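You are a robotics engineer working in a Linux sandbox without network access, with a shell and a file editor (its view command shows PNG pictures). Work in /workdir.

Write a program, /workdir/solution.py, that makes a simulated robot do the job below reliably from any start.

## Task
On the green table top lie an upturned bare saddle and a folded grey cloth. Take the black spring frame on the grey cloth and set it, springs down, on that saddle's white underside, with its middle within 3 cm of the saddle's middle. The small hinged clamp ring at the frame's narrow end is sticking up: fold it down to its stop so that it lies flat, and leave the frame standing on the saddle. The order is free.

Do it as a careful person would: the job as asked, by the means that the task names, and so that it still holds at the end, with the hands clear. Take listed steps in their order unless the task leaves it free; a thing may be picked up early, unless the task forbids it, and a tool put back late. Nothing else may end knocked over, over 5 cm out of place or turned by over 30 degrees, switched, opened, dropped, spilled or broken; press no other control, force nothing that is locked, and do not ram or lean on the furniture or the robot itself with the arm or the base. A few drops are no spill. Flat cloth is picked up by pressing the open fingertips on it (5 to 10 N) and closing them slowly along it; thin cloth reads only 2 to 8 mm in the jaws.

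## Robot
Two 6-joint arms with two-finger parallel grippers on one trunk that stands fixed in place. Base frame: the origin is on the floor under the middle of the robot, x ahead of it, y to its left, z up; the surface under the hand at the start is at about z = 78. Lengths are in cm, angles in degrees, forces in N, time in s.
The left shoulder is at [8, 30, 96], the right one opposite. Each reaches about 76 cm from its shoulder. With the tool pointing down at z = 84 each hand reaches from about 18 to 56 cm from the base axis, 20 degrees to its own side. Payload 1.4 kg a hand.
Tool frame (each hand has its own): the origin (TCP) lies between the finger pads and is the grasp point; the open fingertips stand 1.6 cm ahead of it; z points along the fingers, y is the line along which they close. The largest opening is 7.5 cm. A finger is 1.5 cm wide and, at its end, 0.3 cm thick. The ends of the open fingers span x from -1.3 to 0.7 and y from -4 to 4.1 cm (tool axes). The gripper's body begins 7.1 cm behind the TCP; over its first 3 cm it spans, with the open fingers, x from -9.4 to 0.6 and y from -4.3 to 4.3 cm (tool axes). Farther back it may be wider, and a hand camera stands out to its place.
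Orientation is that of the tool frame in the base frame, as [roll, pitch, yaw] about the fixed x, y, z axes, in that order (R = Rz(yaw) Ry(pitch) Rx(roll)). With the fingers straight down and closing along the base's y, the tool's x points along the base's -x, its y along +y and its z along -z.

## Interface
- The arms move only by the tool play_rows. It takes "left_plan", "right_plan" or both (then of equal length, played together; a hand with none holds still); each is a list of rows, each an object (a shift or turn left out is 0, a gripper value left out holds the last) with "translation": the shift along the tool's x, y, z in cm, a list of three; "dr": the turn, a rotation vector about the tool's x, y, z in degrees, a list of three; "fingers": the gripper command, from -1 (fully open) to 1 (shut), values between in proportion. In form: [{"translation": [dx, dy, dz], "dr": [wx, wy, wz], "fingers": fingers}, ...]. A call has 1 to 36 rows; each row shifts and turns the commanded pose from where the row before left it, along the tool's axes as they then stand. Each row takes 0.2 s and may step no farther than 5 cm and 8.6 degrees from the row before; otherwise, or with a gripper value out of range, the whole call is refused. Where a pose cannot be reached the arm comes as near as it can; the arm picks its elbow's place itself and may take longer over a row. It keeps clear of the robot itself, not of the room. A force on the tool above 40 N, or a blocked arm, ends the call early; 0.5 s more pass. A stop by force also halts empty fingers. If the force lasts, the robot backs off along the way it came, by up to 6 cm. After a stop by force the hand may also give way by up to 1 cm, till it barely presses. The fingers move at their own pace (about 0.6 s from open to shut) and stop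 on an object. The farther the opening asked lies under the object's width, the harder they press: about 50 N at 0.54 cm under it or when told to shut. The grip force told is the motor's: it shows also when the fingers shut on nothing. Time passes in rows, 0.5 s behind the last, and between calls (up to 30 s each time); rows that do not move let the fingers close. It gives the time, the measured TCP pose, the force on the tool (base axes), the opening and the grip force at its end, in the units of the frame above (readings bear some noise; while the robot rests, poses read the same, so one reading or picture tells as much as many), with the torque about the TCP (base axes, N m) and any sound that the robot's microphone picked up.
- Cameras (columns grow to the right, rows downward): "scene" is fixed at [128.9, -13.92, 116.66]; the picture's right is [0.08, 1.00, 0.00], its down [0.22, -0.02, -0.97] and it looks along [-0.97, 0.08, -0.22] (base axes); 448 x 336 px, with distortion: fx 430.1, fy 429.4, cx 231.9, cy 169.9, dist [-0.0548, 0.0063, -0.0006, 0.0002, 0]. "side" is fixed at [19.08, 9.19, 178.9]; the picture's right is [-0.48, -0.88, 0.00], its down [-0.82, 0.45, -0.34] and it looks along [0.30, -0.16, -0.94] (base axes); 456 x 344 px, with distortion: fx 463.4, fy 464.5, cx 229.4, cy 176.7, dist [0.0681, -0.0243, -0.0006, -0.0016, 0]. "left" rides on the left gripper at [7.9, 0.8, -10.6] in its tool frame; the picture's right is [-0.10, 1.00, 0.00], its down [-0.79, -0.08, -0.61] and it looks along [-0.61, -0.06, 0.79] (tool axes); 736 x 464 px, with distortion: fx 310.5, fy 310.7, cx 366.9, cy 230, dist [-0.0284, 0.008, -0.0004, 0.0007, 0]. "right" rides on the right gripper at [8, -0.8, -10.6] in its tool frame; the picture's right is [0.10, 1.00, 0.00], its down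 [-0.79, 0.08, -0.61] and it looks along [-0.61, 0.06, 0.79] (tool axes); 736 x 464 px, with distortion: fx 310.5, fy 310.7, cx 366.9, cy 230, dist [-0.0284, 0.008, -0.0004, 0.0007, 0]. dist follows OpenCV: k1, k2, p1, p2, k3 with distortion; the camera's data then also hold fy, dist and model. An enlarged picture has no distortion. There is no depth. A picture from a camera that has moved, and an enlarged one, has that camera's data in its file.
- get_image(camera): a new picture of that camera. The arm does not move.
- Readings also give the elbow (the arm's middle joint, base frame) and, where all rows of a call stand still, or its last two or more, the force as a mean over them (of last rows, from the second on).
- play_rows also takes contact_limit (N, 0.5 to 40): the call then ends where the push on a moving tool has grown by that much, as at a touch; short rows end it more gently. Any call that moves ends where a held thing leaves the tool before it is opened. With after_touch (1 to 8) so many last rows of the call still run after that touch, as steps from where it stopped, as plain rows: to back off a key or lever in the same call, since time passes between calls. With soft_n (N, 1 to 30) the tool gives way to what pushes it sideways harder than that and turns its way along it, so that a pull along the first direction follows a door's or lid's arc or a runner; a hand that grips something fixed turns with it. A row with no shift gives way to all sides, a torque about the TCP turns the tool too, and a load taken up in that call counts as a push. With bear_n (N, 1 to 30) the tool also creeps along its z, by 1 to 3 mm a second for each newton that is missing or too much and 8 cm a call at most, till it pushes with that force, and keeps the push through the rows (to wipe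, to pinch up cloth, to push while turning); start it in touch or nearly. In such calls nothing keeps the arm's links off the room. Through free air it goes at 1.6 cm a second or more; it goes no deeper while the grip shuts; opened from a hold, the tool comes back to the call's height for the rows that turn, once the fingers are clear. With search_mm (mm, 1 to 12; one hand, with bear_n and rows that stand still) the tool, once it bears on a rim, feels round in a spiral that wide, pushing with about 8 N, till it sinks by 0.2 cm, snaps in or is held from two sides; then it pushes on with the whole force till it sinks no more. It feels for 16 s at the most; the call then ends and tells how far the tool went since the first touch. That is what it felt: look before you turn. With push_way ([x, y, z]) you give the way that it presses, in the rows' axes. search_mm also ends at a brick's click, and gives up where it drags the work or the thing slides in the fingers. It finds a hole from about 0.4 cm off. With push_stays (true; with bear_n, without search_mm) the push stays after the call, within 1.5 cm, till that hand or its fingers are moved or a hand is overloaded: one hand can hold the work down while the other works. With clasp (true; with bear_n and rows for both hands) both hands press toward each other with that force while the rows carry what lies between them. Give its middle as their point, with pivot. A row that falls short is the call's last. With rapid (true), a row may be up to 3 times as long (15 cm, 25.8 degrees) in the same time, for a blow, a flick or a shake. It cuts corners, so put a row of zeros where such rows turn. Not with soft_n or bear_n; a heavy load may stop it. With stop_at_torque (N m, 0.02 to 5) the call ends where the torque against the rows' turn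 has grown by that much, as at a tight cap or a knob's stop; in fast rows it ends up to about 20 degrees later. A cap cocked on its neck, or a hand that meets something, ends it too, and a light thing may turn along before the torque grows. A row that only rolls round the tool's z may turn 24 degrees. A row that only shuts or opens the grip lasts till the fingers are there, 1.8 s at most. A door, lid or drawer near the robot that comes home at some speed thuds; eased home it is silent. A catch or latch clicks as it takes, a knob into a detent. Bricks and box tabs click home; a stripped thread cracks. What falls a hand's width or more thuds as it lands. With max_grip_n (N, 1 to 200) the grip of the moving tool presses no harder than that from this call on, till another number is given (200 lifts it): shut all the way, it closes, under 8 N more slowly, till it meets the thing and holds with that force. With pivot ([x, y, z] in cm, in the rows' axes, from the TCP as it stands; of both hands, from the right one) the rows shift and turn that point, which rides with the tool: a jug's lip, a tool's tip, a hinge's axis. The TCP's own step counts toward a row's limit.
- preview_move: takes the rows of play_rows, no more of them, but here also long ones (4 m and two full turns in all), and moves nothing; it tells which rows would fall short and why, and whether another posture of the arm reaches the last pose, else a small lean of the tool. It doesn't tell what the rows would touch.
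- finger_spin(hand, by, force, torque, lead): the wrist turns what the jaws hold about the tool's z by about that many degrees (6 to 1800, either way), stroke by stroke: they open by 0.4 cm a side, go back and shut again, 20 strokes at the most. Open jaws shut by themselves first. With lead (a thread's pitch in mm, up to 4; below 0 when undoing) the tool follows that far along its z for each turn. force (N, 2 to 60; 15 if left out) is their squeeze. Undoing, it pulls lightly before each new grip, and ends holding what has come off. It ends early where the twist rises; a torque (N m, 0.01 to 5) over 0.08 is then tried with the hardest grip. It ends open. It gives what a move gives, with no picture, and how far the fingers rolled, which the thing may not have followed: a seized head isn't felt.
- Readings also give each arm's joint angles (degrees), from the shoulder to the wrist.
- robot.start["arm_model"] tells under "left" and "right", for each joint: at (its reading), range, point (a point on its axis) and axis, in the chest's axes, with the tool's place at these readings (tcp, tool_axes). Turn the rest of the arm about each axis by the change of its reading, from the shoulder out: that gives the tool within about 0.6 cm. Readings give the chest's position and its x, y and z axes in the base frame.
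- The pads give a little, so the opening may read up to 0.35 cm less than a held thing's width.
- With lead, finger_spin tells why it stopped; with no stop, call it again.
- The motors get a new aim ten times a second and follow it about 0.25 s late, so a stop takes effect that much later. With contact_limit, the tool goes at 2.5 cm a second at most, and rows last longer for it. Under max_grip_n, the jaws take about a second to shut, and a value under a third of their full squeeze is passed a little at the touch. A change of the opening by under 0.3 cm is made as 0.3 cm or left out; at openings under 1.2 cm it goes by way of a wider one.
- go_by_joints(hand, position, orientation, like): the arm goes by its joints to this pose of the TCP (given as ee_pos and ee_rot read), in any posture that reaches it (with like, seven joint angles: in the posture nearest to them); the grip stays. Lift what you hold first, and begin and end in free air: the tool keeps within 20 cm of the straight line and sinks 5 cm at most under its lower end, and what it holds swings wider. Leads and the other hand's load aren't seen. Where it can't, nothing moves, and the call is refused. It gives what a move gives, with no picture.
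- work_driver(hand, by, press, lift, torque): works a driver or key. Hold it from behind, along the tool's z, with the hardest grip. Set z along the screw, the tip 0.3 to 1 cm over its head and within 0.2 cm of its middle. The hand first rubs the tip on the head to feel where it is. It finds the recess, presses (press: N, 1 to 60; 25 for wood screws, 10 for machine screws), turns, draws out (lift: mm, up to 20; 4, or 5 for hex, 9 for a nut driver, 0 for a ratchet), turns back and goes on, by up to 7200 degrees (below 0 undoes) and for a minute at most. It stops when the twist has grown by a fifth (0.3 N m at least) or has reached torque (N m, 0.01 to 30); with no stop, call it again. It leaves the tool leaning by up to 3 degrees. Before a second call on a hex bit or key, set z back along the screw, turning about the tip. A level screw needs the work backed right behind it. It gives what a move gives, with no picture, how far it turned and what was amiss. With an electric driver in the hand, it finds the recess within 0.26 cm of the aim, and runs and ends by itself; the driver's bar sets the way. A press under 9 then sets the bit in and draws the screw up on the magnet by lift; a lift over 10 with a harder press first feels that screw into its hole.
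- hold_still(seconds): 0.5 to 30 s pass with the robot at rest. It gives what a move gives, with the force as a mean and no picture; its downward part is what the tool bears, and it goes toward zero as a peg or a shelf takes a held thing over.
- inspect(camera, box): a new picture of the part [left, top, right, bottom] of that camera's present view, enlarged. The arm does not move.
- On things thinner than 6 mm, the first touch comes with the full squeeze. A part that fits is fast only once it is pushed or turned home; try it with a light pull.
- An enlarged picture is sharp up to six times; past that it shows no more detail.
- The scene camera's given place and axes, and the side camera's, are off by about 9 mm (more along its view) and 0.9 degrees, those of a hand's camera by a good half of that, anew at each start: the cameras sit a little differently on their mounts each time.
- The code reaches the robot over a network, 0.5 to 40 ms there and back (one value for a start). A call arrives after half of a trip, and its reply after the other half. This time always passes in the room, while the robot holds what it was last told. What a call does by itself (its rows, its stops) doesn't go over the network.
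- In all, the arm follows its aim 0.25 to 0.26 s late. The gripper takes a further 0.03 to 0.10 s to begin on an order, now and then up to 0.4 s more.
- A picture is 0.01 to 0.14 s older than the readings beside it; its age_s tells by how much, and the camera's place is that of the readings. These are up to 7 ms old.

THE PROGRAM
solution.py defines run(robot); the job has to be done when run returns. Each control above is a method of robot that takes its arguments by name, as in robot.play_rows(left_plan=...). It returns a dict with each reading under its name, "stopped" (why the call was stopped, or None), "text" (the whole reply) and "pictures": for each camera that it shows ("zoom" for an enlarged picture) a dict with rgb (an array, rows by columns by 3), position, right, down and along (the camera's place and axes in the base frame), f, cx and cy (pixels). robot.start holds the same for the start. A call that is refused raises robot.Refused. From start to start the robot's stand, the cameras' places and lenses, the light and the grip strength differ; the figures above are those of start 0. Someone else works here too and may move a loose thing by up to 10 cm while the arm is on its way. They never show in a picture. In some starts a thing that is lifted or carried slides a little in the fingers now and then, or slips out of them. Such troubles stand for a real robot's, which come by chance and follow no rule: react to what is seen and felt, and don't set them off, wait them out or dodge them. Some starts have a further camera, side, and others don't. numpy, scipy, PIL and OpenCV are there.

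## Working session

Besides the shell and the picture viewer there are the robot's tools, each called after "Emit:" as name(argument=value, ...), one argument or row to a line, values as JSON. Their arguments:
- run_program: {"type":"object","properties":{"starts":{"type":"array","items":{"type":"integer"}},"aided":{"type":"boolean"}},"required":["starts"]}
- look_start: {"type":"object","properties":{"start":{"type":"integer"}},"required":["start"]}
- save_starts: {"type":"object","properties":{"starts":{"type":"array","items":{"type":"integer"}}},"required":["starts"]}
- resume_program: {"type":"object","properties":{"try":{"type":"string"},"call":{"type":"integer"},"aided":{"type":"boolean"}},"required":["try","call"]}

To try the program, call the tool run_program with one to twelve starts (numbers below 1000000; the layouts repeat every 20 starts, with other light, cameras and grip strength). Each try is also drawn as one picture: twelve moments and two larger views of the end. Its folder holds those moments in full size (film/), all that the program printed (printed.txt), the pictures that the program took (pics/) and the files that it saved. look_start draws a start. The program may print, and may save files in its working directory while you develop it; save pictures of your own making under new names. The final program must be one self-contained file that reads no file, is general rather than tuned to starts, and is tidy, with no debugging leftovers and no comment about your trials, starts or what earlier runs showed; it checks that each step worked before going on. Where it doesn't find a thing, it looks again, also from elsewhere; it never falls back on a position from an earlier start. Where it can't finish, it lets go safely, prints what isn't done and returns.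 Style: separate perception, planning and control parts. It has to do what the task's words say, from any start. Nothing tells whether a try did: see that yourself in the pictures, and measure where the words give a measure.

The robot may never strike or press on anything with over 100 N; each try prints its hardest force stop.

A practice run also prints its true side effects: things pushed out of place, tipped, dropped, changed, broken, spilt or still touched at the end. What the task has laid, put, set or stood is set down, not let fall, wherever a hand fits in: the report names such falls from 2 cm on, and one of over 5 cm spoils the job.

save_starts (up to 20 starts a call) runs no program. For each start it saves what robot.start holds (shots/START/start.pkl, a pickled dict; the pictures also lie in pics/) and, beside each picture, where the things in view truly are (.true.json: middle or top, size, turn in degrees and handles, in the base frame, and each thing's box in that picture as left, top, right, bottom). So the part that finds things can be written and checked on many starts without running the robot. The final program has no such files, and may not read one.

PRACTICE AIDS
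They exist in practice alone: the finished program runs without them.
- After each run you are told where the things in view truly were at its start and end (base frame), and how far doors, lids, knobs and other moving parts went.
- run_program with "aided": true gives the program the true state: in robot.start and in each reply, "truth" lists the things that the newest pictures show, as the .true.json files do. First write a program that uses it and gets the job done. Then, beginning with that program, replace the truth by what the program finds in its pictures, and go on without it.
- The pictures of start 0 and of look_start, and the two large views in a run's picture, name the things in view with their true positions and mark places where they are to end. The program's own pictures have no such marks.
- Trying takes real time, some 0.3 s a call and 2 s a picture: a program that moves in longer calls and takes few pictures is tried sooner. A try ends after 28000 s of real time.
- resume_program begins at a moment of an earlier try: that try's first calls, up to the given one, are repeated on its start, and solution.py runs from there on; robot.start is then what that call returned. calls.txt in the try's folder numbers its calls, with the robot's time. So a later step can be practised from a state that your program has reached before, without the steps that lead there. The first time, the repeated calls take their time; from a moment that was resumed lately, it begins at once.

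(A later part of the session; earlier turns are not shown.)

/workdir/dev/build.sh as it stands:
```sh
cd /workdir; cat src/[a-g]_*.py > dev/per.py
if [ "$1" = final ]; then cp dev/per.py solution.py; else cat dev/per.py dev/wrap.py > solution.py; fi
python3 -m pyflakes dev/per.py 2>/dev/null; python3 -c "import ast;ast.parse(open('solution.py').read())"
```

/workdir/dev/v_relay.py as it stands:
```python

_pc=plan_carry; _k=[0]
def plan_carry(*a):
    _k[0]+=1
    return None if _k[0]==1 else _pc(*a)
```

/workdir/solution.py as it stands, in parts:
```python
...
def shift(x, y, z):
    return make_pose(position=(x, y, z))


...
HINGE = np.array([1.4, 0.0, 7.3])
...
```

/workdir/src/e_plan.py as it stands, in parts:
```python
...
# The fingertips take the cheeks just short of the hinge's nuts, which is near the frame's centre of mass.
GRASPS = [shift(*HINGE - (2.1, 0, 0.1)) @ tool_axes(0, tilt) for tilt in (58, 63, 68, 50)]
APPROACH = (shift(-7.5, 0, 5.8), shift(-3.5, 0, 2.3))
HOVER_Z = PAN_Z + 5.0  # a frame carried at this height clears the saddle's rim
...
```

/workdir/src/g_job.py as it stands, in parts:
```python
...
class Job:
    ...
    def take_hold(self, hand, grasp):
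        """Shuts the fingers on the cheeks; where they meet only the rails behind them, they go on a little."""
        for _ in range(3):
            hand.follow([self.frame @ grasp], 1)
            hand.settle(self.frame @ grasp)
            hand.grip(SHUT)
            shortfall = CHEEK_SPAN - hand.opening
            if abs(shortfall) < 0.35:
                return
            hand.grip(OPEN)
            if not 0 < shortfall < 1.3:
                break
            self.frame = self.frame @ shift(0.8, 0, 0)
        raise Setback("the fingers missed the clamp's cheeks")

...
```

Emit:
run_program(
  starts=[42,46,48,49],
  aided=true,
)

```text
start 42: the program ran to its end; ended at 169 s after 143 calls; force stops 0; side effects: saddle frame was dropped, not set down; spring frame was let fall 8 cm into its place; picture: runs/024_start42/film.png
truly, at the start (base frame, cm): spring frame middle [56.9, 13.0, 84.3], turned -90.0 degrees; bicycle saddle middle [55.9, -17.6, 82.4], turned -111.0 degrees; seat post clamp middle [58.6, 13.0, 89.3], turned to 80.0 degrees (shut 0.0, open 100.0); flange nut middle [51.0, -31.6, 78.3], turned -50.0 degrees; flange nut middle [55.1, -36.6, 78.3], turned -21.0 degrees; flange nut middle [57.0, -33.7, 78.3], turned -67.0 degrees; flange nut middle [57.2, -35.0, 78.3], turned -44.0 degrees; flange nut middle [58.9, -32.0, 78.3], turned -90.0 degrees; folded cleaning cloth middle [57.0, 13.0, 79.0], turned -90.0 degrees; torn bag of nuts middle [72.2, -38.7, 79.4]
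truly, at the end (base frame, cm): spring frame middle [56.4, 12.0, 84.3], turned -95.0 degrees; bicycle saddle middle [55.9, -17.6, 82.4], turned -111.0 degrees; seat post clamp middle [59.7, 11.8, 87.4], turned to -0.0 degrees (shut 0.0, open 100.0); flange nut middle [51.0, -31.6, 78.3], turned -50.0 degrees; flange nut middle [55.1, -36.6, 78.3], turned -21.0 degrees; flange nut middle [57.0, -33.7, 78.3], turned -67.0 degrees; flange nut middle [57.2, -35.0, 78.3], turned -44.0 degrees; flange nut middle [58.9, -32.0, 78.3], turned -90.0 degrees; folded cleaning cloth middle [57.3, 13.0, 79.0], turned -91.0 degrees; torn bag of nuts middle [72.2, -38.7, 79.4]; bottle cap middle [59.3, -71.6, 81.0], turned -53.0 degrees
truly, parts that move: seat post clamp turns from 0 (shut) to 100 (open) degrees: 80 at the start, -0 to 80 on the way, -0 at the end; seat post clamp turns from 0 (shut) to 100 (open) degrees: 27.7 at the start, -0 to 27.7 on the way, -0 at the end; seat post clamp turns from 0 (shut) to 100 (open) degrees: -0 at the start, -0 to -0 on the way, -0 at the end; seat post clamp turns from 0 (shut) to 100 (open) degrees: -0 at the start, -0 to -0 on the way, -0 at the end; seat post clamp turns from 0 (shut) to 100 (open) degrees: -0 at the start, -0 to -0 on the way, -0 at the end
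[56.6, 13.1, 84.3]   shut 5.97 [57.4, 12.7, 84.3] -90.0 -0.7 0.2 58 200 -> w 5.97 F 49.9 tilt 2 2
[57.3, 12.6, 84.3]   shut 7.1 [58.1, 12.8, 84.3] -95.0 -0.7 0.2 63 200 FAIL the fingers missed the clamp's cheeks 7.5
[58.2, 12.8, 84.3]   shut 5.97 [58.9, 12.7, 84.4] -97.0 -0.7 0.2 68 200 -> w 5.97 F 50.0 tilt 2 3
[57.6, 13.1, 84.3]   shut 5.97 [58.1, 12.6, 84.3] -91.0 -0.7 0.2 50 200 -> w 5.97 F 50.1 tilt 1 1
[57.0, 12.9, 84.3]   shut 5.97 [57.3, 12.4, 84.3] -90.0 -0.7 0.2 58 200 -> w 5.97 F 50.4 tilt 1 2
[56.9, 12.7, 84.3]   shut 5.97 [57.3, 12.2, 84.4] -90.0 -0.7 0.2 58 200 FAIL stopped in row 9 (left hand): the held thing left the tool; the commanded pose is now the measured one 0.0

start 46: the program ran to its end; ended at 175 s after 138 calls; force stops 0; side effects: saddle frame was dropped, not set down; spring frame was let fall 8 cm into its place; picture: runs/024_start46/film.png
truly, at the start (base frame, cm): spring frame middle [51.9, 13.0, 84.3], turned -90.0 degrees; bicycle saddle middle [50.9, -17.6, 82.4], turned -111.0 degrees; seat post clamp middle [53.6, 13.0, 89.3], turned to 80.0 degrees (shut 0.0, open 100.0); flange nut middle [46.0, -31.6, 78.3], turned -50.0 degrees; flange nut middle [50.1, -36.6, 78.3], turned -21.0 degrees; flange nut middle [52.0, -33.7, 78.3], turned -67.0 degrees; flange nut middle [52.2, -35.0, 78.3], turned -44.0 degrees; flange nut middle [53.9, -32.0, 78.3], turned -90.0 degrees; folded cleaning cloth middle [52.0, 13.0, 79.0], turned -90.0 degrees; torn bag of nuts middle [67.2, -38.7, 79.4]; water bottle middle [62.9, -65.0, 81.0], turned -53.0 degrees
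truly, at the end (base frame, cm): spring frame middle [51.5, 12.8, 84.3], turned -90.0 degrees; bicycle saddle middle [50.9, -17.6, 82.4], turned -111.0 degrees; seat post clamp middle [54.8, 12.8, 87.4], turned to -0.0 degrees (shut 0.0, open 100.0); folded cleaning cloth middle [52.0, 13.0, 79.0], turned -90.0 degrees; flange nut middle [46.0, -31.6, 78.3], turned -50.0 degrees; flange nut middle [50.1, -36.6, 78.3], turned -21.0 degrees; flange nut middle [52.2, -35.0, 78.3], turned -44.0 degrees; flange nut middle [52.0, -33.7, 78.3], turned -67.0 degrees; flange nut middle [53.9, -32.0, 78.3], turned -90.0 degrees; torn bag of nuts middle [67.2, -38.7, 79.4]; bottle cap middle [54.3, -71.6, 81.0], turned -53.0 degrees; water bottle middle [62.9, -65.0, 81.0], turned -53.0 degrees
truly, parts that move: seat post clamp turns from 0 (shut) to 100 (open) degrees: 80 at the start, -0 to 80 on the way, -0 at the end; seat post clamp turns from 0 (shut) to 100 (open) degrees: 26.9 at the start, -0 to 26.9 on the way, -0 at the end; seat post clamp turns from 0 (shut) to 100 (open) degrees: -0 at the start, -0 to -0 on the way, -0 at the end; seat post clamp turns from 0 (shut) to 100 (open) degrees: -0 at the start, -0 to -0 on the way, -0 at the end; seat post clamp turns from 0 (shut) to 100 (open) degrees: -0 at the start, -0 to -0 on the way, -0 at the end
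[51.5, 13.1, 84.3]   shut 5.97 [51.6, 13.1, 84.3] -90.0 -0.7 0.2 58 200 -> w 5.97 F 56.3 tilt 1 1
[51.5, 13.1, 84.3]   shut 5.97 [51.7, 12.8, 84.3] -91.0 -0.7 0.2 63 200 FAIL stopped in row 7 (left hand): the held thing left the tool; the commanded pose is now the measured one 0.0
[51.3, 12.9, 84.3]   shut 5.97 [51.4, 12.8, 84.3] -92.0 -0.7 0.2 68 200 FAIL stopped in row 7 (left hand): the held thing left the tool; the commanded pose is now the measured one 0.0
[51.0, 12.7, 84.3]   shut 5.97 [51.0, 12.6, 84.4] -95.0 -0.7 0.2 50 200 -> w 5.97 F 56.6 tilt 1 2
[52.1, 13.0, 84.3]   shut 5.97 [52.3, 12.8, 84.3] -89.0 -0.7 0.2 58 200 FAIL stopped in row 8 (left hand): the held thing left the tool; the commanded pose is now the measured one 0.0
[51.0, 13.6, 84.3]   shut 5.97 [51.0, 13.5, 84.3] -85.0 -0.7 0.2 58 200 -> w 5.97 F 55.8 tilt 1 1

start 48: the program ran to its end; ended at 188 s after 146 calls; force stops 0; side effects: none; picture: runs/024_start48/film.png
truly, at the start (base frame, cm): spring frame middle [56.9, 13.0, 84.3], turned -90.0 degrees; bicycle saddle middle [55.9, -17.6, 82.4], turned -111.0 degrees; seat post clamp middle [58.6, 13.0, 89.3], turned to 80.0 degrees (shut 0.0, open 100.0); flange nut middle [51.0, -31.6, 78.3], turned -50.0 degrees; flange nut middle [55.1, -36.6, 78.3], turned -21.0 degrees; flange nut middle [57.0, -33.7, 78.3], turned -67.0 degrees; flange nut middle [57.2, -35.0, 78.3], turned -44.0 degrees; flange nut middle [58.9, -32.0, 78.3], turned -90.0 degrees; folded cleaning cloth middle [57.0, 13.0, 79.0], turned -90.0 degrees; torn bag of nuts middle [72.2, -38.7, 79.4]
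truly, at the end (base frame, cm): spring frame middle [56.4, 13.6, 84.3], turned -89.0 degrees; bicycle saddle middle [55.9, -17.6, 82.4], turned -111.0 degrees; seat post clamp middle [59.7, 13.7, 87.4], turned to -0.0 degrees (shut 0.0, open 100.0); folded cleaning cloth middle [57.1, 13.2, 79.0], turned -91.0 degrees; flange nut middle [51.0, -31.6, 78.3], turned -50.0 degrees; flange nut middle [55.1, -36.6, 78.3], turned -21.0 degrees; flange nut middle [57.0, -33.7, 78.3], turned -67.0 degrees; flange nut middle [57.2, -35.0, 78.3], turned -44.0 degrees; flange nut middle [58.9, -32.0, 78.3], turned -90.0 degrees; torn bag of nuts middle [72.2, -38.7, 79.4]; bottle cap middle [59.3, -71.6, 81.0], turned -53.0 degrees
truly, parts that move: seat post clamp turns from 0 (shut) to 100 (open) degrees: 80 at the start, -0 to 80 on the way, -0 at the end; seat post clamp turns from 0 (shut) to 100 (open) degrees: 28.9 at the start, 4.3 to 28.9 on the way, 4.3 at the end; seat post clamp turns from 0 (shut) to 100 (open) degrees: -0 at the start, -0 to -0 on the way, -0 at the end; seat post clamp turns from 0 (shut) to 100 (open) degrees: -0 at the start, -0 to -0 on the way, -0 at the end; seat post clamp turns from 0 (shut) to 100 (open) degrees: 3.7 at the start, -0 to 3.7 on the way, -0 at the end; seat post clamp turns from 0 (shut) to 100 (open) degrees: -0 at the start, -0 to -0 on the way, -0 at the end
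[56.1, 13.2, 84.3]   shut 5.96 [56.3, 13.3, 84.3] -89.0 -0.7 0.2 58 200 -> w 5.96 F 55.9 tilt 1 1
[56.2, 13.4, 84.3]   shut 5.99 [56.4, 13.5, 84.3] -89.0 -0.7 0.2 63 200 -> w 5.99 F 55.5 tilt 2 3
[56.4, 13.4, 84.3]   shut 5.96 [56.7, 13.6, 84.3] -91.0 -0.7 0.2 68 200 FAIL stopped in row 9 (left hand): the held thing left the tool; the commanded pose is now the measured one 0.0
[57.5, 14.4, 84.3]   shut 5.96 [57.5, 14.4, 84.4] -87.0 -0.7 0.2 50 200 -> w 5.96 F 55.9 tilt 1 1
[56.1, 13.5, 84.3]   shut 5.96 [56.3, 13.6, 84.3] -89.0 -0.7 0.2 58 200 -> w 5.96 F 55.9 tilt 1 2
[56.4, 13.5, 84.3]   shut 5.96 [56.6, 13.7, 84.3] -90.0 -0.7 0.2 58 200 -> w 5.96 F 56.1 tilt 1 2

start 49: the program ran to its end; ended at 166 s after 140 calls; force stops 0; side effects: none; picture: runs/024_start49/film.png
truly, at the start (base frame, cm): spring frame middle [51.9, 13.0, 84.3], turned -90.0 degrees; bicycle saddle middle [50.9, -17.6, 82.4], turned -111.0 degrees; seat post clamp middle [53.6, 13.0, 89.3], turned to 80.0 degrees (shut 0.0, open 100.0); flange nut middle [46.0, -31.6, 78.3], turned -50.0 degrees; flange nut middle [50.1, -36.6, 78.3], turned -21.0 degrees; flange nut middle [52.0, -33.7, 78.3], turned -67.0 degrees; flange nut middle [52.2, -35.0, 78.3], turned -44.0 degrees; flange nut middle [53.9, -32.0, 78.3], turned -90.0 degrees; folded cleaning cloth middle [52.0, 13.0, 79.0], turned -90.0 degrees; torn bag of nuts middle [67.2, -38.7, 79.4]; water bottle middle [62.9, -65.0, 81.0], turned -53.0 degrees
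truly, at the end (base frame, cm): spring frame middle [51.2, 13.5, 84.3], turned -89.0 degrees; bicycle saddle middle [50.9, -17.6, 82.4], turned -111.0 degrees; seat post clamp middle [54.5, 13.5, 87.4], turned to -0.0 degrees (shut 0.0, open 100.0); folded cleaning cloth middle [52.1, 13.1, 79.0], turned -90.0 degrees; flange nut middle [46.0, -31.6, 78.3], turned -50.0 degrees; flange nut middle [50.1, -36.6, 78.3], turned -21.0 degrees; flange nut middle [52.2, -35.0, 78.3], turned -44.0 degrees; flange nut middle [52.0, -33.7, 78.3], turned -67.0 degrees; flange nut middle [53.9, -32.0, 78.3], turned -90.0 degrees; torn bag of nuts middle [67.2, -38.7, 79.4]; bottle cap middle [54.3, -71.6, 81.0], turned -53.0 degrees; water bottle middle [62.9, -65.0, 81.0], turned -53.0 degrees
truly, parts that move: seat post clamp turns from 0 (shut) to 100 (open) degrees: 80 at the start, 0 to 80 on the way, -0 at the end; seat post clamp turns from 0 (shut) to 100 (open) degrees: 30.5 at the start, 20.8 to 30.5 on the way, 20.8 at the end; seat post clamp turns from 0 (shut) to 100 (open) degrees: -0 at the start, -0 to -0 on the way, -0 at the end; seat post clamp turns from 0 (shut) to 100 (open) degrees: -0 at the start, -0 to -0 on the way, -0 at the end; seat post clamp turns from 0 (shut) to 100 (open) degrees: 2.9 at the start, 2.9 to 2.9 on the way, 2.9 at the end; seat post clamp turns from 0 (shut) to 100 (open) degrees: 0.1 at the start, 0.1 to 0.1 on the way, 0.1 at the end
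[51.3, 13.1, 84.3]   shut 5.98 [51.3, 13.2, 84.3] -90.0 -0.7 0.2 58 200 -> w 5.98 F 59.0 tilt 1 1
[51.4, 13.2, 84.3]   shut 5.98 [51.6, 13.5, 84.4] -91.0 -0.7 0.2 63 200 -> w 5.98 F 58.7 tilt 1 2
[51.7, 13.3, 84.3]   shut 5.98 [51.9, 13.4, 84.3] -90.0 -0.7 0.2 68 200 -> w 5.98 F 59.0 tilt 1 2
[51.8, 13.3, 84.3]   shut 5.98 [51.9, 13.5, 84.3] -91.0 -0.7 0.2 50 200 -> w 5.98 F 58.3 tilt 0 0
[51.3, 13.5, 84.3]   shut 5.98 [51.4, 13.6, 84.3] -90.0 -0.7 0.2 58 200 -> w 5.98 F 59.3 tilt 1 1
[51.5, 13.5, 84.3]   shut 5.98 [51.5, 13.6, 84.3] -90.0 -0.7 0.2 58 200 -> w 5.98 F 59.4 tilt 1 1
```

```bash
cd /workdir && cat > dev/t32.py <<'EOF'
import pickle,sys,numpy as np
for d in sys.argv[1:]:
    L=pickle.load(open(f'runs/{d}/log.pkl','rb')); print(d); on=False
    for i,(n,kw,r) in enumerate(L):
        if n=='play_rows' and 'left_plan' in kw:
            w=r['left_width']
            if 1<w<7 or on:
                print(f"  #{i} t={r['t']} n={len(kw['left_plan'])} z={r['left_ee_pos'][2]} w={w} F={r['left_gripper_force']} fz={r['left_wrist_force'][2]}",(r['stopped'] or '')[:18],r.get('sound','') or '', '|' if not 1<w<7 else '')
            on=1<w<7
EOF
python3 dev/t32.py 024_start46 | cut -c1-150; python3 -c "
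import pickle
L=pickle.load(open('runs/024_start46/log.pkl','rb'))
for n,kw,r in L:
    if r.get('stopped'): print(r['text'][:900]); break
"
```

```text
024_start46
  #34 t=42.4 n=1 z=87.04 w=5.97 F=56.2 fz=1.0   
  #36 t=44.8 n=9 z=97.4 w=5.97 F=56.3 fz=-6.7   
  #38 t=46.1 n=4 z=97.21 w=5.97 F=55.8 fz=-7.4   
  #40 t=49.4 n=13 z=90.23 w=5.97 F=55.8 fz=-0.6   
  #41 t=51.3 n=7 z=87.16 w=5.97 F=55.5 fz=-0.8   
  #42 t=53.1 n=6 z=87.0 w=5.97 F=55.9 fz=3.5   
  #43 t=54.0 n=1 z=86.85 w=7.47 F=0.1 fz=2.4   |
  #53 t=65.0 n=1 z=86.96 w=5.97 F=55.7 fz=1.1   
  #55 t=67.3 n=8 z=96.72 w=0.0 F=42.9 fz=-0.6 stopped in row 7 (  |
  #72 t=90.0 n=1 z=86.8 w=5.97 F=55.6 fz=1.5   
  #74 t=92.3 n=8 z=97.55 w=0.0 F=43.1 fz=-0.3 stopped in row 7 (  |
  #91 t=115.0 n=1 z=87.09 w=5.97 F=56.3 fz=1.8   
  #93 t=117.3 n=9 z=97.75 w=5.97 F=56.6 fz=-8.3   
  #95 t=118.7 n=4 z=97.5 w=5.97 F=55.4 fz=-7.8   
  #97 t=121.9 n=13 z=90.34 w=5.97 F=56.2 fz=-1.5   
  #98 t=123.8 n=7 z=87.83 w=5.97 F=55.9 fz=0.1   
  #99 t=125.2 n=4 z=87.7 w=5.97 F=55.7 fz=2.9   
  #100 t=126.1 n=1 z=87.42 w=7.47 F=0.0 fz=2.0   |
  #109 t=136.2 n=1 z=86.96 w=5.97 F=55.4 fz=1.1   
  #111 t=139.2 n=8 z=100.56 w=0.0 F=42.1 fz=-0.3 stopped in row 8 (  |
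  #128 t=161.8 n=1 z=87.05 w=5.97 F=55.8 fz=1.9   
  #130 t=164.0 n=8 z=97.55 w=5.97 F=55.8 fz=-6.9   
  #132 t=165.4 n=4 z=97.33 w=5.97 F=56.2 fz=-8.4   
  #134 t=168.6 n=13 z=90.22 w=5.97 F=55.7 fz=-1.0   
  #135 t=170.5 n=7 z=87.18 w=5.97 F=56.1 fz=-1.2   
  #136 t=172.2 n=6 z=86.99 w=5.97 F=55.7 fz=5.4   
  #137 t=173.2 n=1 z=87.01 w=7.47 F=0.0 fz=3.2   |
t: 67.3
left_ee_pos: [52.18, 12.29, 96.72]
left_ee_rot: [-170.2, 66.9, -169.6]
left_wrist_force: [0.1, 0.1, -0.6]
left_torque: [-0.04, 0.0, 0.02]
left_width: 0.0
left_gripper_force: 42.9
left_joint angles: [28.1, 12.5, 0.0, 118.2, -15.2, 115.5, 15.7]
left_elbow: [12.79, 26.41, 121.81]
right_ee_pos: [34.97, -38.03, 98.0]
right_ee_rot: [-179.8, 9.7, 179.6]
right_wrist_force: [0.6, 0.2, 1.0]
right_torque: [-0.02, 0.05, -0.02]
right_width: 7.5
right_gripper_force: 0.0
right_joint angles: [-14.7, 6.8, 0.0, 96.5, 67.3, 87.8, -14.1]
right_elbow: [10.91, -31.3, 122.21]
left joints allow a turn about the tool's z of: [130.0, -100.0]
chest position: [0.0, 0.02, 96.01]
chest axes: [[1.0, 0.0, 0.0], [0.0, 1.0, 0.0], [0.0, 0.0, 1.0]]
stopped in row 7 (left hand): the held thing left the tool; the commanded pose is now the measured one
```

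```bash
cd /workdir && python3 - <<'EOF'
import pickle,glob
for d in sorted(glob.glob('runs/01[4-9]_start*')+glob.glob('runs/02*_start*')):
    try: L=pickle.load(open(d+'/log.pkl','rb'))
    except Exception: continue
    prev=None
    for i,(n,kw,r) in enumerate(L):
        if n=='play_rows':
            if r['stopped'] and 'left the tool' in r['stopped']:
                h='left' if 'left_plan' in kw else 'right'
                print(d[5:],'#',i,r['stopped'][:17],'of',len(kw[h+'_plan']),'dt %.1f'%(r['t']-L[i-1][2]['t']),'rise %.1f'%(r[h+'_ee_pos'][2]-prev[h+'_ee_pos'][2]),'w',prev[h+'_width'],r[h+'_width'],'F',r[h+'_gripper_force'],r.get('sound'),[l for l in r['text'].split('\n') if 'sound' in l or 'thud' in l])
            prev=r
EOF
ls runs/024_start42 runs/024_start42/film; cat runs/024_start42/printed.txt | tail -5
```

```text
014_start10 # 35 stopped in row 11 of 12 dt 3.0 rise 13.4 w 5.11 0.0 F 39.0 None []
014_start10 # 53 stopped in row 8  of 14 dt 2.6 rise 10.5 w 5.11 0.0 F 28.6 None []
014_start14 # 37 stopped in row 9  of 13 dt 2.7 rise 10.8 w 5.09 0.0 F 32.6 None []
016_start26 # 34 stopped in row 9  of 9 dt 2.8 rise 12.3 w 5.09 0.0 F 31.0 None []
016_start28 # 34 stopped in row 10 of 10 dt 2.8 rise 12.1 w 5.09 0.0 F 27.9 None []
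016_start33 # 34 stopped in row 9  of 9 dt 2.3 rise 13.4 w 5.1 0.0 F 28.2 None []
019_start41 # 34 stopped in row 9  of 9 dt 3.0 rise 12.7 w 5.09 0.0 F 33.8 None []
020_start42 # 34 stopped in row 9  of 9 dt 2.3 rise 14.0 w 5.08 0.0 F 38.1 None []
runs/024_start42:
calls.txt
film
film.png
log.pkl
log.txt
pics
printed.txt
solution.py

runs/024_start42/film:
00_0s.png
01_14s.png
02_33s.png
03_49s.png
04_67s.png
05_79s.png
06_92s.png
07_109s.png
08_122s.png
09_138s.png
10_156s.png
11_169s.png
[57.3, 12.6, 84.3]   shut 7.1 [58.1, 12.8, 84.3] -95.0 -0.7 0.2 63 200 FAIL the fingers missed the clamp's cheeks 7.5
[58.2, 12.8, 84.3]   shut 5.97 [58.9, 12.7, 84.4] -97.0 -0.7 0.2 68 200 -> w 5.97 F 50.0 tilt 2 3
[57.6, 13.1, 84.3]   shut 5.97 [58.1, 12.6, 84.3] -91.0 -0.7 0.2 50 200 -> w 5.97 F 50.1 tilt 1 1
[57.0, 12.9, 84.3]   shut 5.97 [57.3, 12.4, 84.3] -90.0 -0.7 0.2 58 200 -> w 5.97 F 50.4 tilt 1 2
[56.9, 12.7, 84.3]   shut 5.97 [57.3, 12.2, 84.4] -90.0 -0.7 0.2 58 200 FAIL stopped in row 9 (left hand): the held thing left the tool; the commanded pose is now the measured one 0.0Traceback (most recent call last):
  File "<stdin>", line 10, in <module>
KeyError: 't'
```

```bash
cd /workdir && python3 - <<'EOF'
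import pickle,glob
for d in sorted(glob.glob('runs/02*_start*')):
    try: L=pickle.load(open(d+'/log.pkl','rb'))
    except Exception: continue
    prev=None
    for i,(n,kw,r) in enumerate(L):
        if n=='play_rows':
            if r['stopped'] and 'left the tool' in r['stopped']:
                h='left' if 'left_plan' in kw else 'right'
                print(d[5:],'#',i,r['stopped'][:17],'of',len(kw[h+'_plan']),'dt %.1f'%(r['t']-prev['t']),'rise %.1f'%(r[h+'_ee_pos'][2]-prev[h+'_ee_pos'][2]),'w',prev[h+'_width'],r[h+'_width'],'F',r[h+'_gripper_force'],r.get('sound'),[l for l in r['text'].split('\n') if 'sound' in l or 'thud' in l])
            prev=r
EOF
```

```text
020_start42 # 34 stopped in row 9  of 9 dt 2.3 rise 14.0 w 5.08 0.0 F 38.1 None []
020_start42 # 56 stopped in row 8  of 16 dt 5.7 rise 4.0 w 5.12 0.0 F 26.2 None []
022_start40 # 54 stopped in row 8  of 10 dt 3.0 rise 10.1 w 5.08 1.33 F 0.0 None []
022_start43 # 133 stopped in row 8  of 9 dt 2.8 rise 11.7 w 5.2 2.41 F 0.0 None []
023_start46 # 118 stopped in row 9  of 9 dt 2.7 rise 12.9 w 6.0 3.8 F 0.1 None []
023_start48 # 47 stopped in row 8  of 9 dt 2.5 rise 10.0 w 5.99 3.63 F 0.0 None []
024_start42 # 134 stopped in row 9  of 9 dt 2.8 rise 13.4 w 5.97 0.0 F 38.8 None []
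024_start46 # 55 stopped in row 7  of 8 dt 2.3 rise 9.8 w 5.97 0.0 F 42.9 None []
024_start46 # 74 stopped in row 7  of 8 dt 2.3 rise 10.8 w 5.97 0.0 F 43.1 None []
024_start46 # 111 stopped in row 8  of 8 dt 3.0 rise 13.6 w 5.97 0.0 F 42.1 None []
024_start48 # 82 stopped in row 9  of 9 dt 2.6 rise 12.6 w 5.96 0.0 F 42.8 None []
```

```bash
cd /workdir && python3 - <<'EOF'
import glob,re,numpy as np,collections
D=collections.defaultdict(list)
for f in sorted(glob.glob('runs/01[4-9]_start*/log.txt')+glob.glob('runs/02*_start*/log.txt')):
    ctx=[];best=None
    lines=open(f).read().split('\n'); phase=''
    for i,l in enumerate(lines):
        if l in('FOLD_RING','PICK_UP','LINE_UP','CHECK_SEAT','SURVEY','ADVANCE'): phase=l
        m=re.match(r'  (\w+): Fit\((\S+) seen (\S+)',l)
        if m:
            w=float(m[2])*(1 if m[1] in('refind_frame','camera_mount') else float(m[3])**.5)
            D[m[1],phase if m[1] in('refind_frame','frame_around') else ''].append((w,f[5:-8]))
for k,v in sorted(D.items()):
    v.sort(); w=np.array([a for a,_ in v]); print(k,len(v),np.percentile(w,[5,25,50,95]).round(2),[(round(a,2),b) for a,b in v[:4]])
EOF
```

```text
('camera_mount', '') 141 [0.49 0.58 0.69 0.91] [(0.4, '016_start31'), (0.44, '014_start14'), (0.44, '014_start25'), (0.45, '016_start28')]
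('frame_anywhere', '') 123 [0.47 0.83 0.87 0.91] [(0.15, '023_start46'), (0.18, '023_start46'), (0.21, '023_start46'), (0.22, '023_start46')]
('frame_around', 'ADVANCE') 31 [0.54 0.58 0.61 0.66] [(0.53, '020_start60'), (0.53, '014_start25'), (0.56, '019_start41'), (0.56, '016_start31')]
('frame_around', 'CHECK_SEAT') 84 [0.58 0.69 0.74 0.86] [(0.53, '019_start37'), (0.54, '014_start14'), (0.58, '016_start32'), (0.58, '016_start33')]
('frame_around', 'LINE_UP') 277 [0.19 0.44 0.55 0.72] [(0.15, '014_start26'), (0.15, '014_start26'), (0.16, '014_start26'), (0.16, '014_start26')]
('frame_around', 'PICK_UP') 110 [0.48 0.65 0.68 0.72] [(0.29, '022_start40'), (0.3, '022_start43'), (0.31, '022_start43'), (0.34, '022_start40')]
('frame_around', 'SURVEY') 57 [0.2  0.65 0.7  0.74] [(0.14, '020_start60'), (0.17, '020_start45'), (0.18, '020_start60'), (0.21, '020_start43')]
('refind_frame', 'FOLD_RING') 121 [0.51 0.57 0.6  0.64] [(0.48, '022_start43'), (0.49, '014_start18'), (0.49, '020_start43'), (0.49, '023_start47')]
('refind_frame', 'PICK_UP') 96 [0.5  0.55 0.57 0.64] [(0.42, '023_start47'), (0.47, '019_start36'), (0.47, '024_start46'), (0.48, '014_start25')]
('saddle_anywhere', '') 119 [0.75 0.86 0.89 0.96] [(0.69, '016_start35'), (0.73, '024_start42'), (0.74, '020_start42'), (0.74, '020_start42')]
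('saddle_around', '') 331 [0.55 0.69 0.79 0.92] [(0.36, '016_start26'), (0.43, '014_start25'), (0.44, '016_start26'), (0.48, '016_start32')]
```

```bash
cd /workdir && python3 - <<'EOF'
def sub(f,a,b):
    s=open(f).read(); assert s.count(a)==1,(f,a,s.count(a)); open(f,'w').write(s.replace(a,b))
sub('src/e_plan.py',"GRASPS = [shift(*HINGE - (2.1, 0, 0.1)) @","GRASPS = [shift(HINGE[0] - 2.3, 0, HINGE[2] - 0.1) @")
sub('src/e_plan.py',"APPROACH = (shift(-7.5, 0, 5.8), shift(-3.5, 0, 2.3))","APPROACH = (shift(-7.3, 0, 5.8), shift(-3.5, 0, 2.3))")
sub('src/g_job.py','"""Shuts the fingers on the cheeks; where they meet only the rails behind them, they go on a little."""',
 '"""Shuts the fingers on the cheeks. Their opening tells if they are short, on the rails, or on the nuts."""')
sub('src/g_job.py',"""            if not 0 < shortfall < 1.3:
                break
            self.frame = self.frame @ shift(0.8, 0, 0)
""","""            if shortfall > 1.3:
                break
            self.frame = self.frame @ shift(0.7 * np.sign(shortfall), 0, 0)
""")
EOF
sh dev/build.sh && cat dev/v_relay.py >> solution.py
```

```text
(no output)
```

Emit:
run_program(
  starts=[50,51,52],
  aided=true,
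)

```text
start 50: the program ran to its end; ended at 111 s after 81 calls; force stops 0; side effects: none; picture: runs/025_start50/film.png
truly, at the start (base frame, cm): spring frame middle [56.9, 18.0, 84.3], turned -90.0 degrees; bicycle saddle middle [55.9, -12.6, 82.4], turned -111.0 degrees; seat post clamp middle [58.6, 18.0, 89.3], turned to 80.0 degrees (shut 0.0, open 100.0); flange nut middle [51.0, -26.6, 78.3], turned -50.0 degrees; flange nut middle [55.1, -31.6, 78.3], turned -21.0 degrees; flange nut middle [57.0, -28.7, 78.3], turned -67.0 degrees; flange nut middle [57.2, -30.0, 78.3], turned -44.0 degrees; flange nut middle [58.9, -27.0, 78.3], turned -90.0 degrees; folded cleaning cloth middle [57.0, 18.0, 79.0], turned -90.0 degrees; torn bag of nuts middle [72.2, -33.7, 79.4]; water bottle middle [67.9, -60.0, 81.0], turned -53.0 degrees; bottle cap middle [59.3, -66.6, 81.0], turned -53.0 degrees
truly, at the end (base frame, cm): spring frame middle [55.4, -12.7, 90.1], turned -135.0 degrees; bicycle saddle middle [55.9, -12.6, 82.4], turned -111.0 degrees; seat post clamp middle [57.7, -15.0, 93.2], turned to -0.0 degrees (shut 0.0, open 100.0); flange nut middle [51.0, -26.6, 78.3], turned -50.0 degrees; flange nut middle [55.1, -31.6, 78.3], turned -21.0 degrees; flange nut middle [57.2, -30.0, 78.3], turned -44.0 degrees; flange nut middle [57.0, -28.7, 78.3], turned -67.0 degrees; flange nut middle [58.9, -27.0, 78.3], turned -90.0 degrees; folded cleaning cloth middle [57.0, 18.0, 79.0], turned -90.0 degrees; bottle cap middle [59.3, -66.6, 81.0], turned -53.0 degrees; torn bag of nuts middle [72.2, -33.7, 79.4]; water bottle middle [67.9, -60.0, 81.0], turned -53.0 degrees
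truly, parts that move: seat post clamp turns from 0 (shut) to 100 (open) degrees: 80 at the start, -0 to 80 on the way, -0 at the end; seat post clamp turns from 0 (shut) to 100 (open) degrees: 12.2 at the start, -0 to 12.2 on the way, -0 at the end; seat post clamp turns from 0 (shut) to 100 (open) degrees: -0 at the start, -0 to -0 on the way, -0 at the end; seat post clamp turns from 0 (shut) to 100 (open) degrees: -0 at the start, -0 to -0 on the way, -0 at the end

start 51: the program ran to its end; ended at 114 s after 78 calls; force stops 0; side effects: none; picture: runs/025_start51/film.png
truly, at the start (base frame, cm): spring frame middle [56.9, 13.0, 84.3], turned -90.0 degrees; bicycle saddle middle [55.9, -17.6, 82.4], turned -111.0 degrees; seat post clamp middle [58.6, 13.0, 89.3], turned to 80.0 degrees (shut 0.0, open 100.0); flange nut middle [51.0, -31.6, 78.3], turned -50.0 degrees; flange nut middle [55.1, -36.6, 78.3], turned -21.0 degrees; flange nut middle [57.0, -33.7, 78.3], turned -67.0 degrees; flange nut middle [57.2, -35.0, 78.3], turned -44.0 degrees; flange nut middle [58.9, -32.0, 78.3], turned -90.0 degrees; folded cleaning cloth middle [57.0, 13.0, 79.0], turned -90.0 degrees; torn bag of nuts middle [72.2, -38.7, 79.4]
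truly, at the end (base frame, cm): spring frame middle [55.1, -18.0, 90.1], turned -137.0 degrees; bicycle saddle middle [55.9, -17.6, 82.4], turned -111.0 degrees; seat post clamp middle [57.4, -20.4, 93.2], turned to -0.0 degrees (shut 0.0, open 100.0); flange nut middle [51.0, -31.6, 78.3], turned -50.0 degrees; flange nut middle [55.1, -36.6, 78.3], turned -21.0 degrees; flange nut middle [57.0, -33.7, 78.3], turned -67.0 degrees; flange nut middle [57.2, -35.0, 78.3], turned -44.0 degrees; flange nut middle [58.9, -32.0, 78.3], turned -90.0 degrees; folded cleaning cloth middle [57.0, 12.9, 79.0], turned -90.0 degrees; torn bag of nuts middle [72.2, -38.7, 79.4]
truly, parts that move: seat post clamp turns from 0 (shut) to 100 (open) degrees: 80 at the start, -0 to 80 on the way, -0 at the end; seat post clamp turns from 0 (shut) to 100 (open) degrees: 30 at the start, -0 to 30 on the way, -0 at the end; seat post clamp turns from 0 (shut) to 100 (open) degrees: -0 at the start, -0 to -0 on the way, -0 at the end; seat post clamp turns from 0 (shut) to 100 (open) degrees: -0 at the start, -0 to -0 on the way, -0 at the end; seat post clamp turns from 0 (shut) to 100 (open) degrees: -0 at the start, -0 to -0 on the way, -0 at the end

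start 52: the program ran to its end; ended at 106 s after 72 calls; force stops 0; side effects: none; picture: runs/025_start52/film.png
truly, at the start (base frame, cm): spring frame middle [51.9, 13.0, 84.3], turned -90.0 degrees; bicycle saddle middle [50.9, -17.6, 82.4], turned -111.0 degrees; seat post clamp middle [53.6, 13.0, 89.3], turned to 80.0 degrees (shut 0.0, open 100.0); flange nut middle [46.0, -31.6, 78.3], turned -50.0 degrees; flange nut middle [50.1, -36.6, 78.3], turned -21.0 degrees; flange nut middle [52.0, -33.7, 78.3], turned -67.0 degrees; flange nut middle [52.2, -35.0, 78.3], turned -44.0 degrees; flange nut middle [53.9, -32.0, 78.3], turned -90.0 degrees; folded cleaning cloth middle [52.0, 13.0, 79.0], turned -90.0 degrees; torn bag of nuts middle [67.2, -38.7, 79.4]; water bottle middle [62.9, -65.0, 81.0], turned -53.0 degrees
truly, at the end (base frame, cm): spring frame middle [50.2, -18.1, 90.1], turned -140.0 degrees; bicycle saddle middle [50.9, -17.6, 82.4], turned -111.0 degrees; seat post clamp middle [52.3, -20.6, 93.2], turned to -0.0 degrees (shut 0.0, open 100.0); flange nut middle [46.0, -31.6, 78.3], turned -50.0 degrees; flange nut middle [50.1, -36.6, 78.3], turned -21.0 degrees; flange nut middle [52.2, -35.0, 78.3], turned -44.0 degrees; flange nut middle [52.0, -33.7, 78.3], turned -67.0 degrees; flange nut middle [53.9, -32.0, 78.3], turned -90.0 degrees; folded cleaning cloth middle [52.0, 13.0, 79.0], turned -90.0 degrees; torn bag of nuts middle [67.2, -38.7, 79.4]; bottle cap middle [54.3, -71.6, 81.0], turned -53.0 degrees; water bottle middle [62.9, -65.0, 81.0], turned -53.0 degrees
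truly, parts that move: seat post clamp turns from 0 (shut) to 100 (open) degrees: 80 at the start, -0 to 80 on the way, -0 at the end; seat post clamp turns from 0 (shut) to 100 (open) degrees: 27 at the start, -0 to 27 on the way, -0 at the end; seat post clamp turns from 0 (shut) to 100 (open) degrees: -0 at the start, -0 to -0 on the way, -0 at the end; seat post clamp turns from 0 (shut) to 100 (open) degrees: -0 at the start, -0 to -0 on the way, -0 at the end; seat post clamp turns from 0 (shut) to 100 (open) degrees: -0 at the start, -0 to -0 on the way, -0 at the end
```

```bash
cd /workdir && sh dev/build.sh final && python3 - <<'EOF'
import ast,re,collections,builtins
src=open('solution.py').read(); tree=ast.parse(src)
words=collections.Counter(re.findall(r'[A-Za-z_]\w*',src))
names=set()
for n in ast.walk(tree):
    if isinstance(n,(ast.FunctionDef,ast.ClassDef)): names.add(n.name)
    elif isinstance(n,ast.Name) and isinstance(n.ctx,ast.Store): names.add(n.id)
    elif isinstance(n,ast.Attribute) and isinstance(n.ctx,ast.Store): names.add(n.attr)
    elif isinstance(n,ast.alias): names.add(n.asname or n.name)
    elif isinstance(n,ast.arg): names.add(n.arg)
print('once:',[n for n in names if words[n]<2])
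print('undefined:',{n.id for n in ast.walk(tree) if isinstance(n,ast.Name) and n.id not in names and not hasattr(builtins,n.id)})
for f in ast.walk(tree):
    if isinstance(f,ast.FunctionDef):
        loads={n.id for n in ast.walk(f) if isinstance(n,ast.Name) and isinstance(n.ctx,ast.Load)}
        st={n.id for n in ast.walk(f) if isinstance(n,ast.Name) and isinstance(n.ctx,ast.Store)}|{a.arg for a in f.args.args}
        if st-loads-{'_','self'}: print(f.name,st-loads-{'_','self'})
print([i+1 for i,l in enumerate(src.split('\n')) if len(l)>120], re.findall(r'open\(|truth|pickle|print\(.*',src))
print(src[-300:])
EOF
```

```text
once: ['on_level']
undefined: {'setback'}
[] ['print(f"Looking again: {setback}")', 'print("Not done: the clamp ring wasn\'t seen to lie flat.")', 'print("Not done: the spring frame wasn\'t seen to stand in the middle of the saddle.")']
break
        self.withdraw()


def run(robot):
    job = Job(robot)
    job.work()
    if not job.ring_flat:
        print("Not done: the clamp ring wasn't seen to lie flat.")
    if not job.frame_seated:
        print("Not done: the spring frame wasn't seen to stand in the middle of the saddle.")
```

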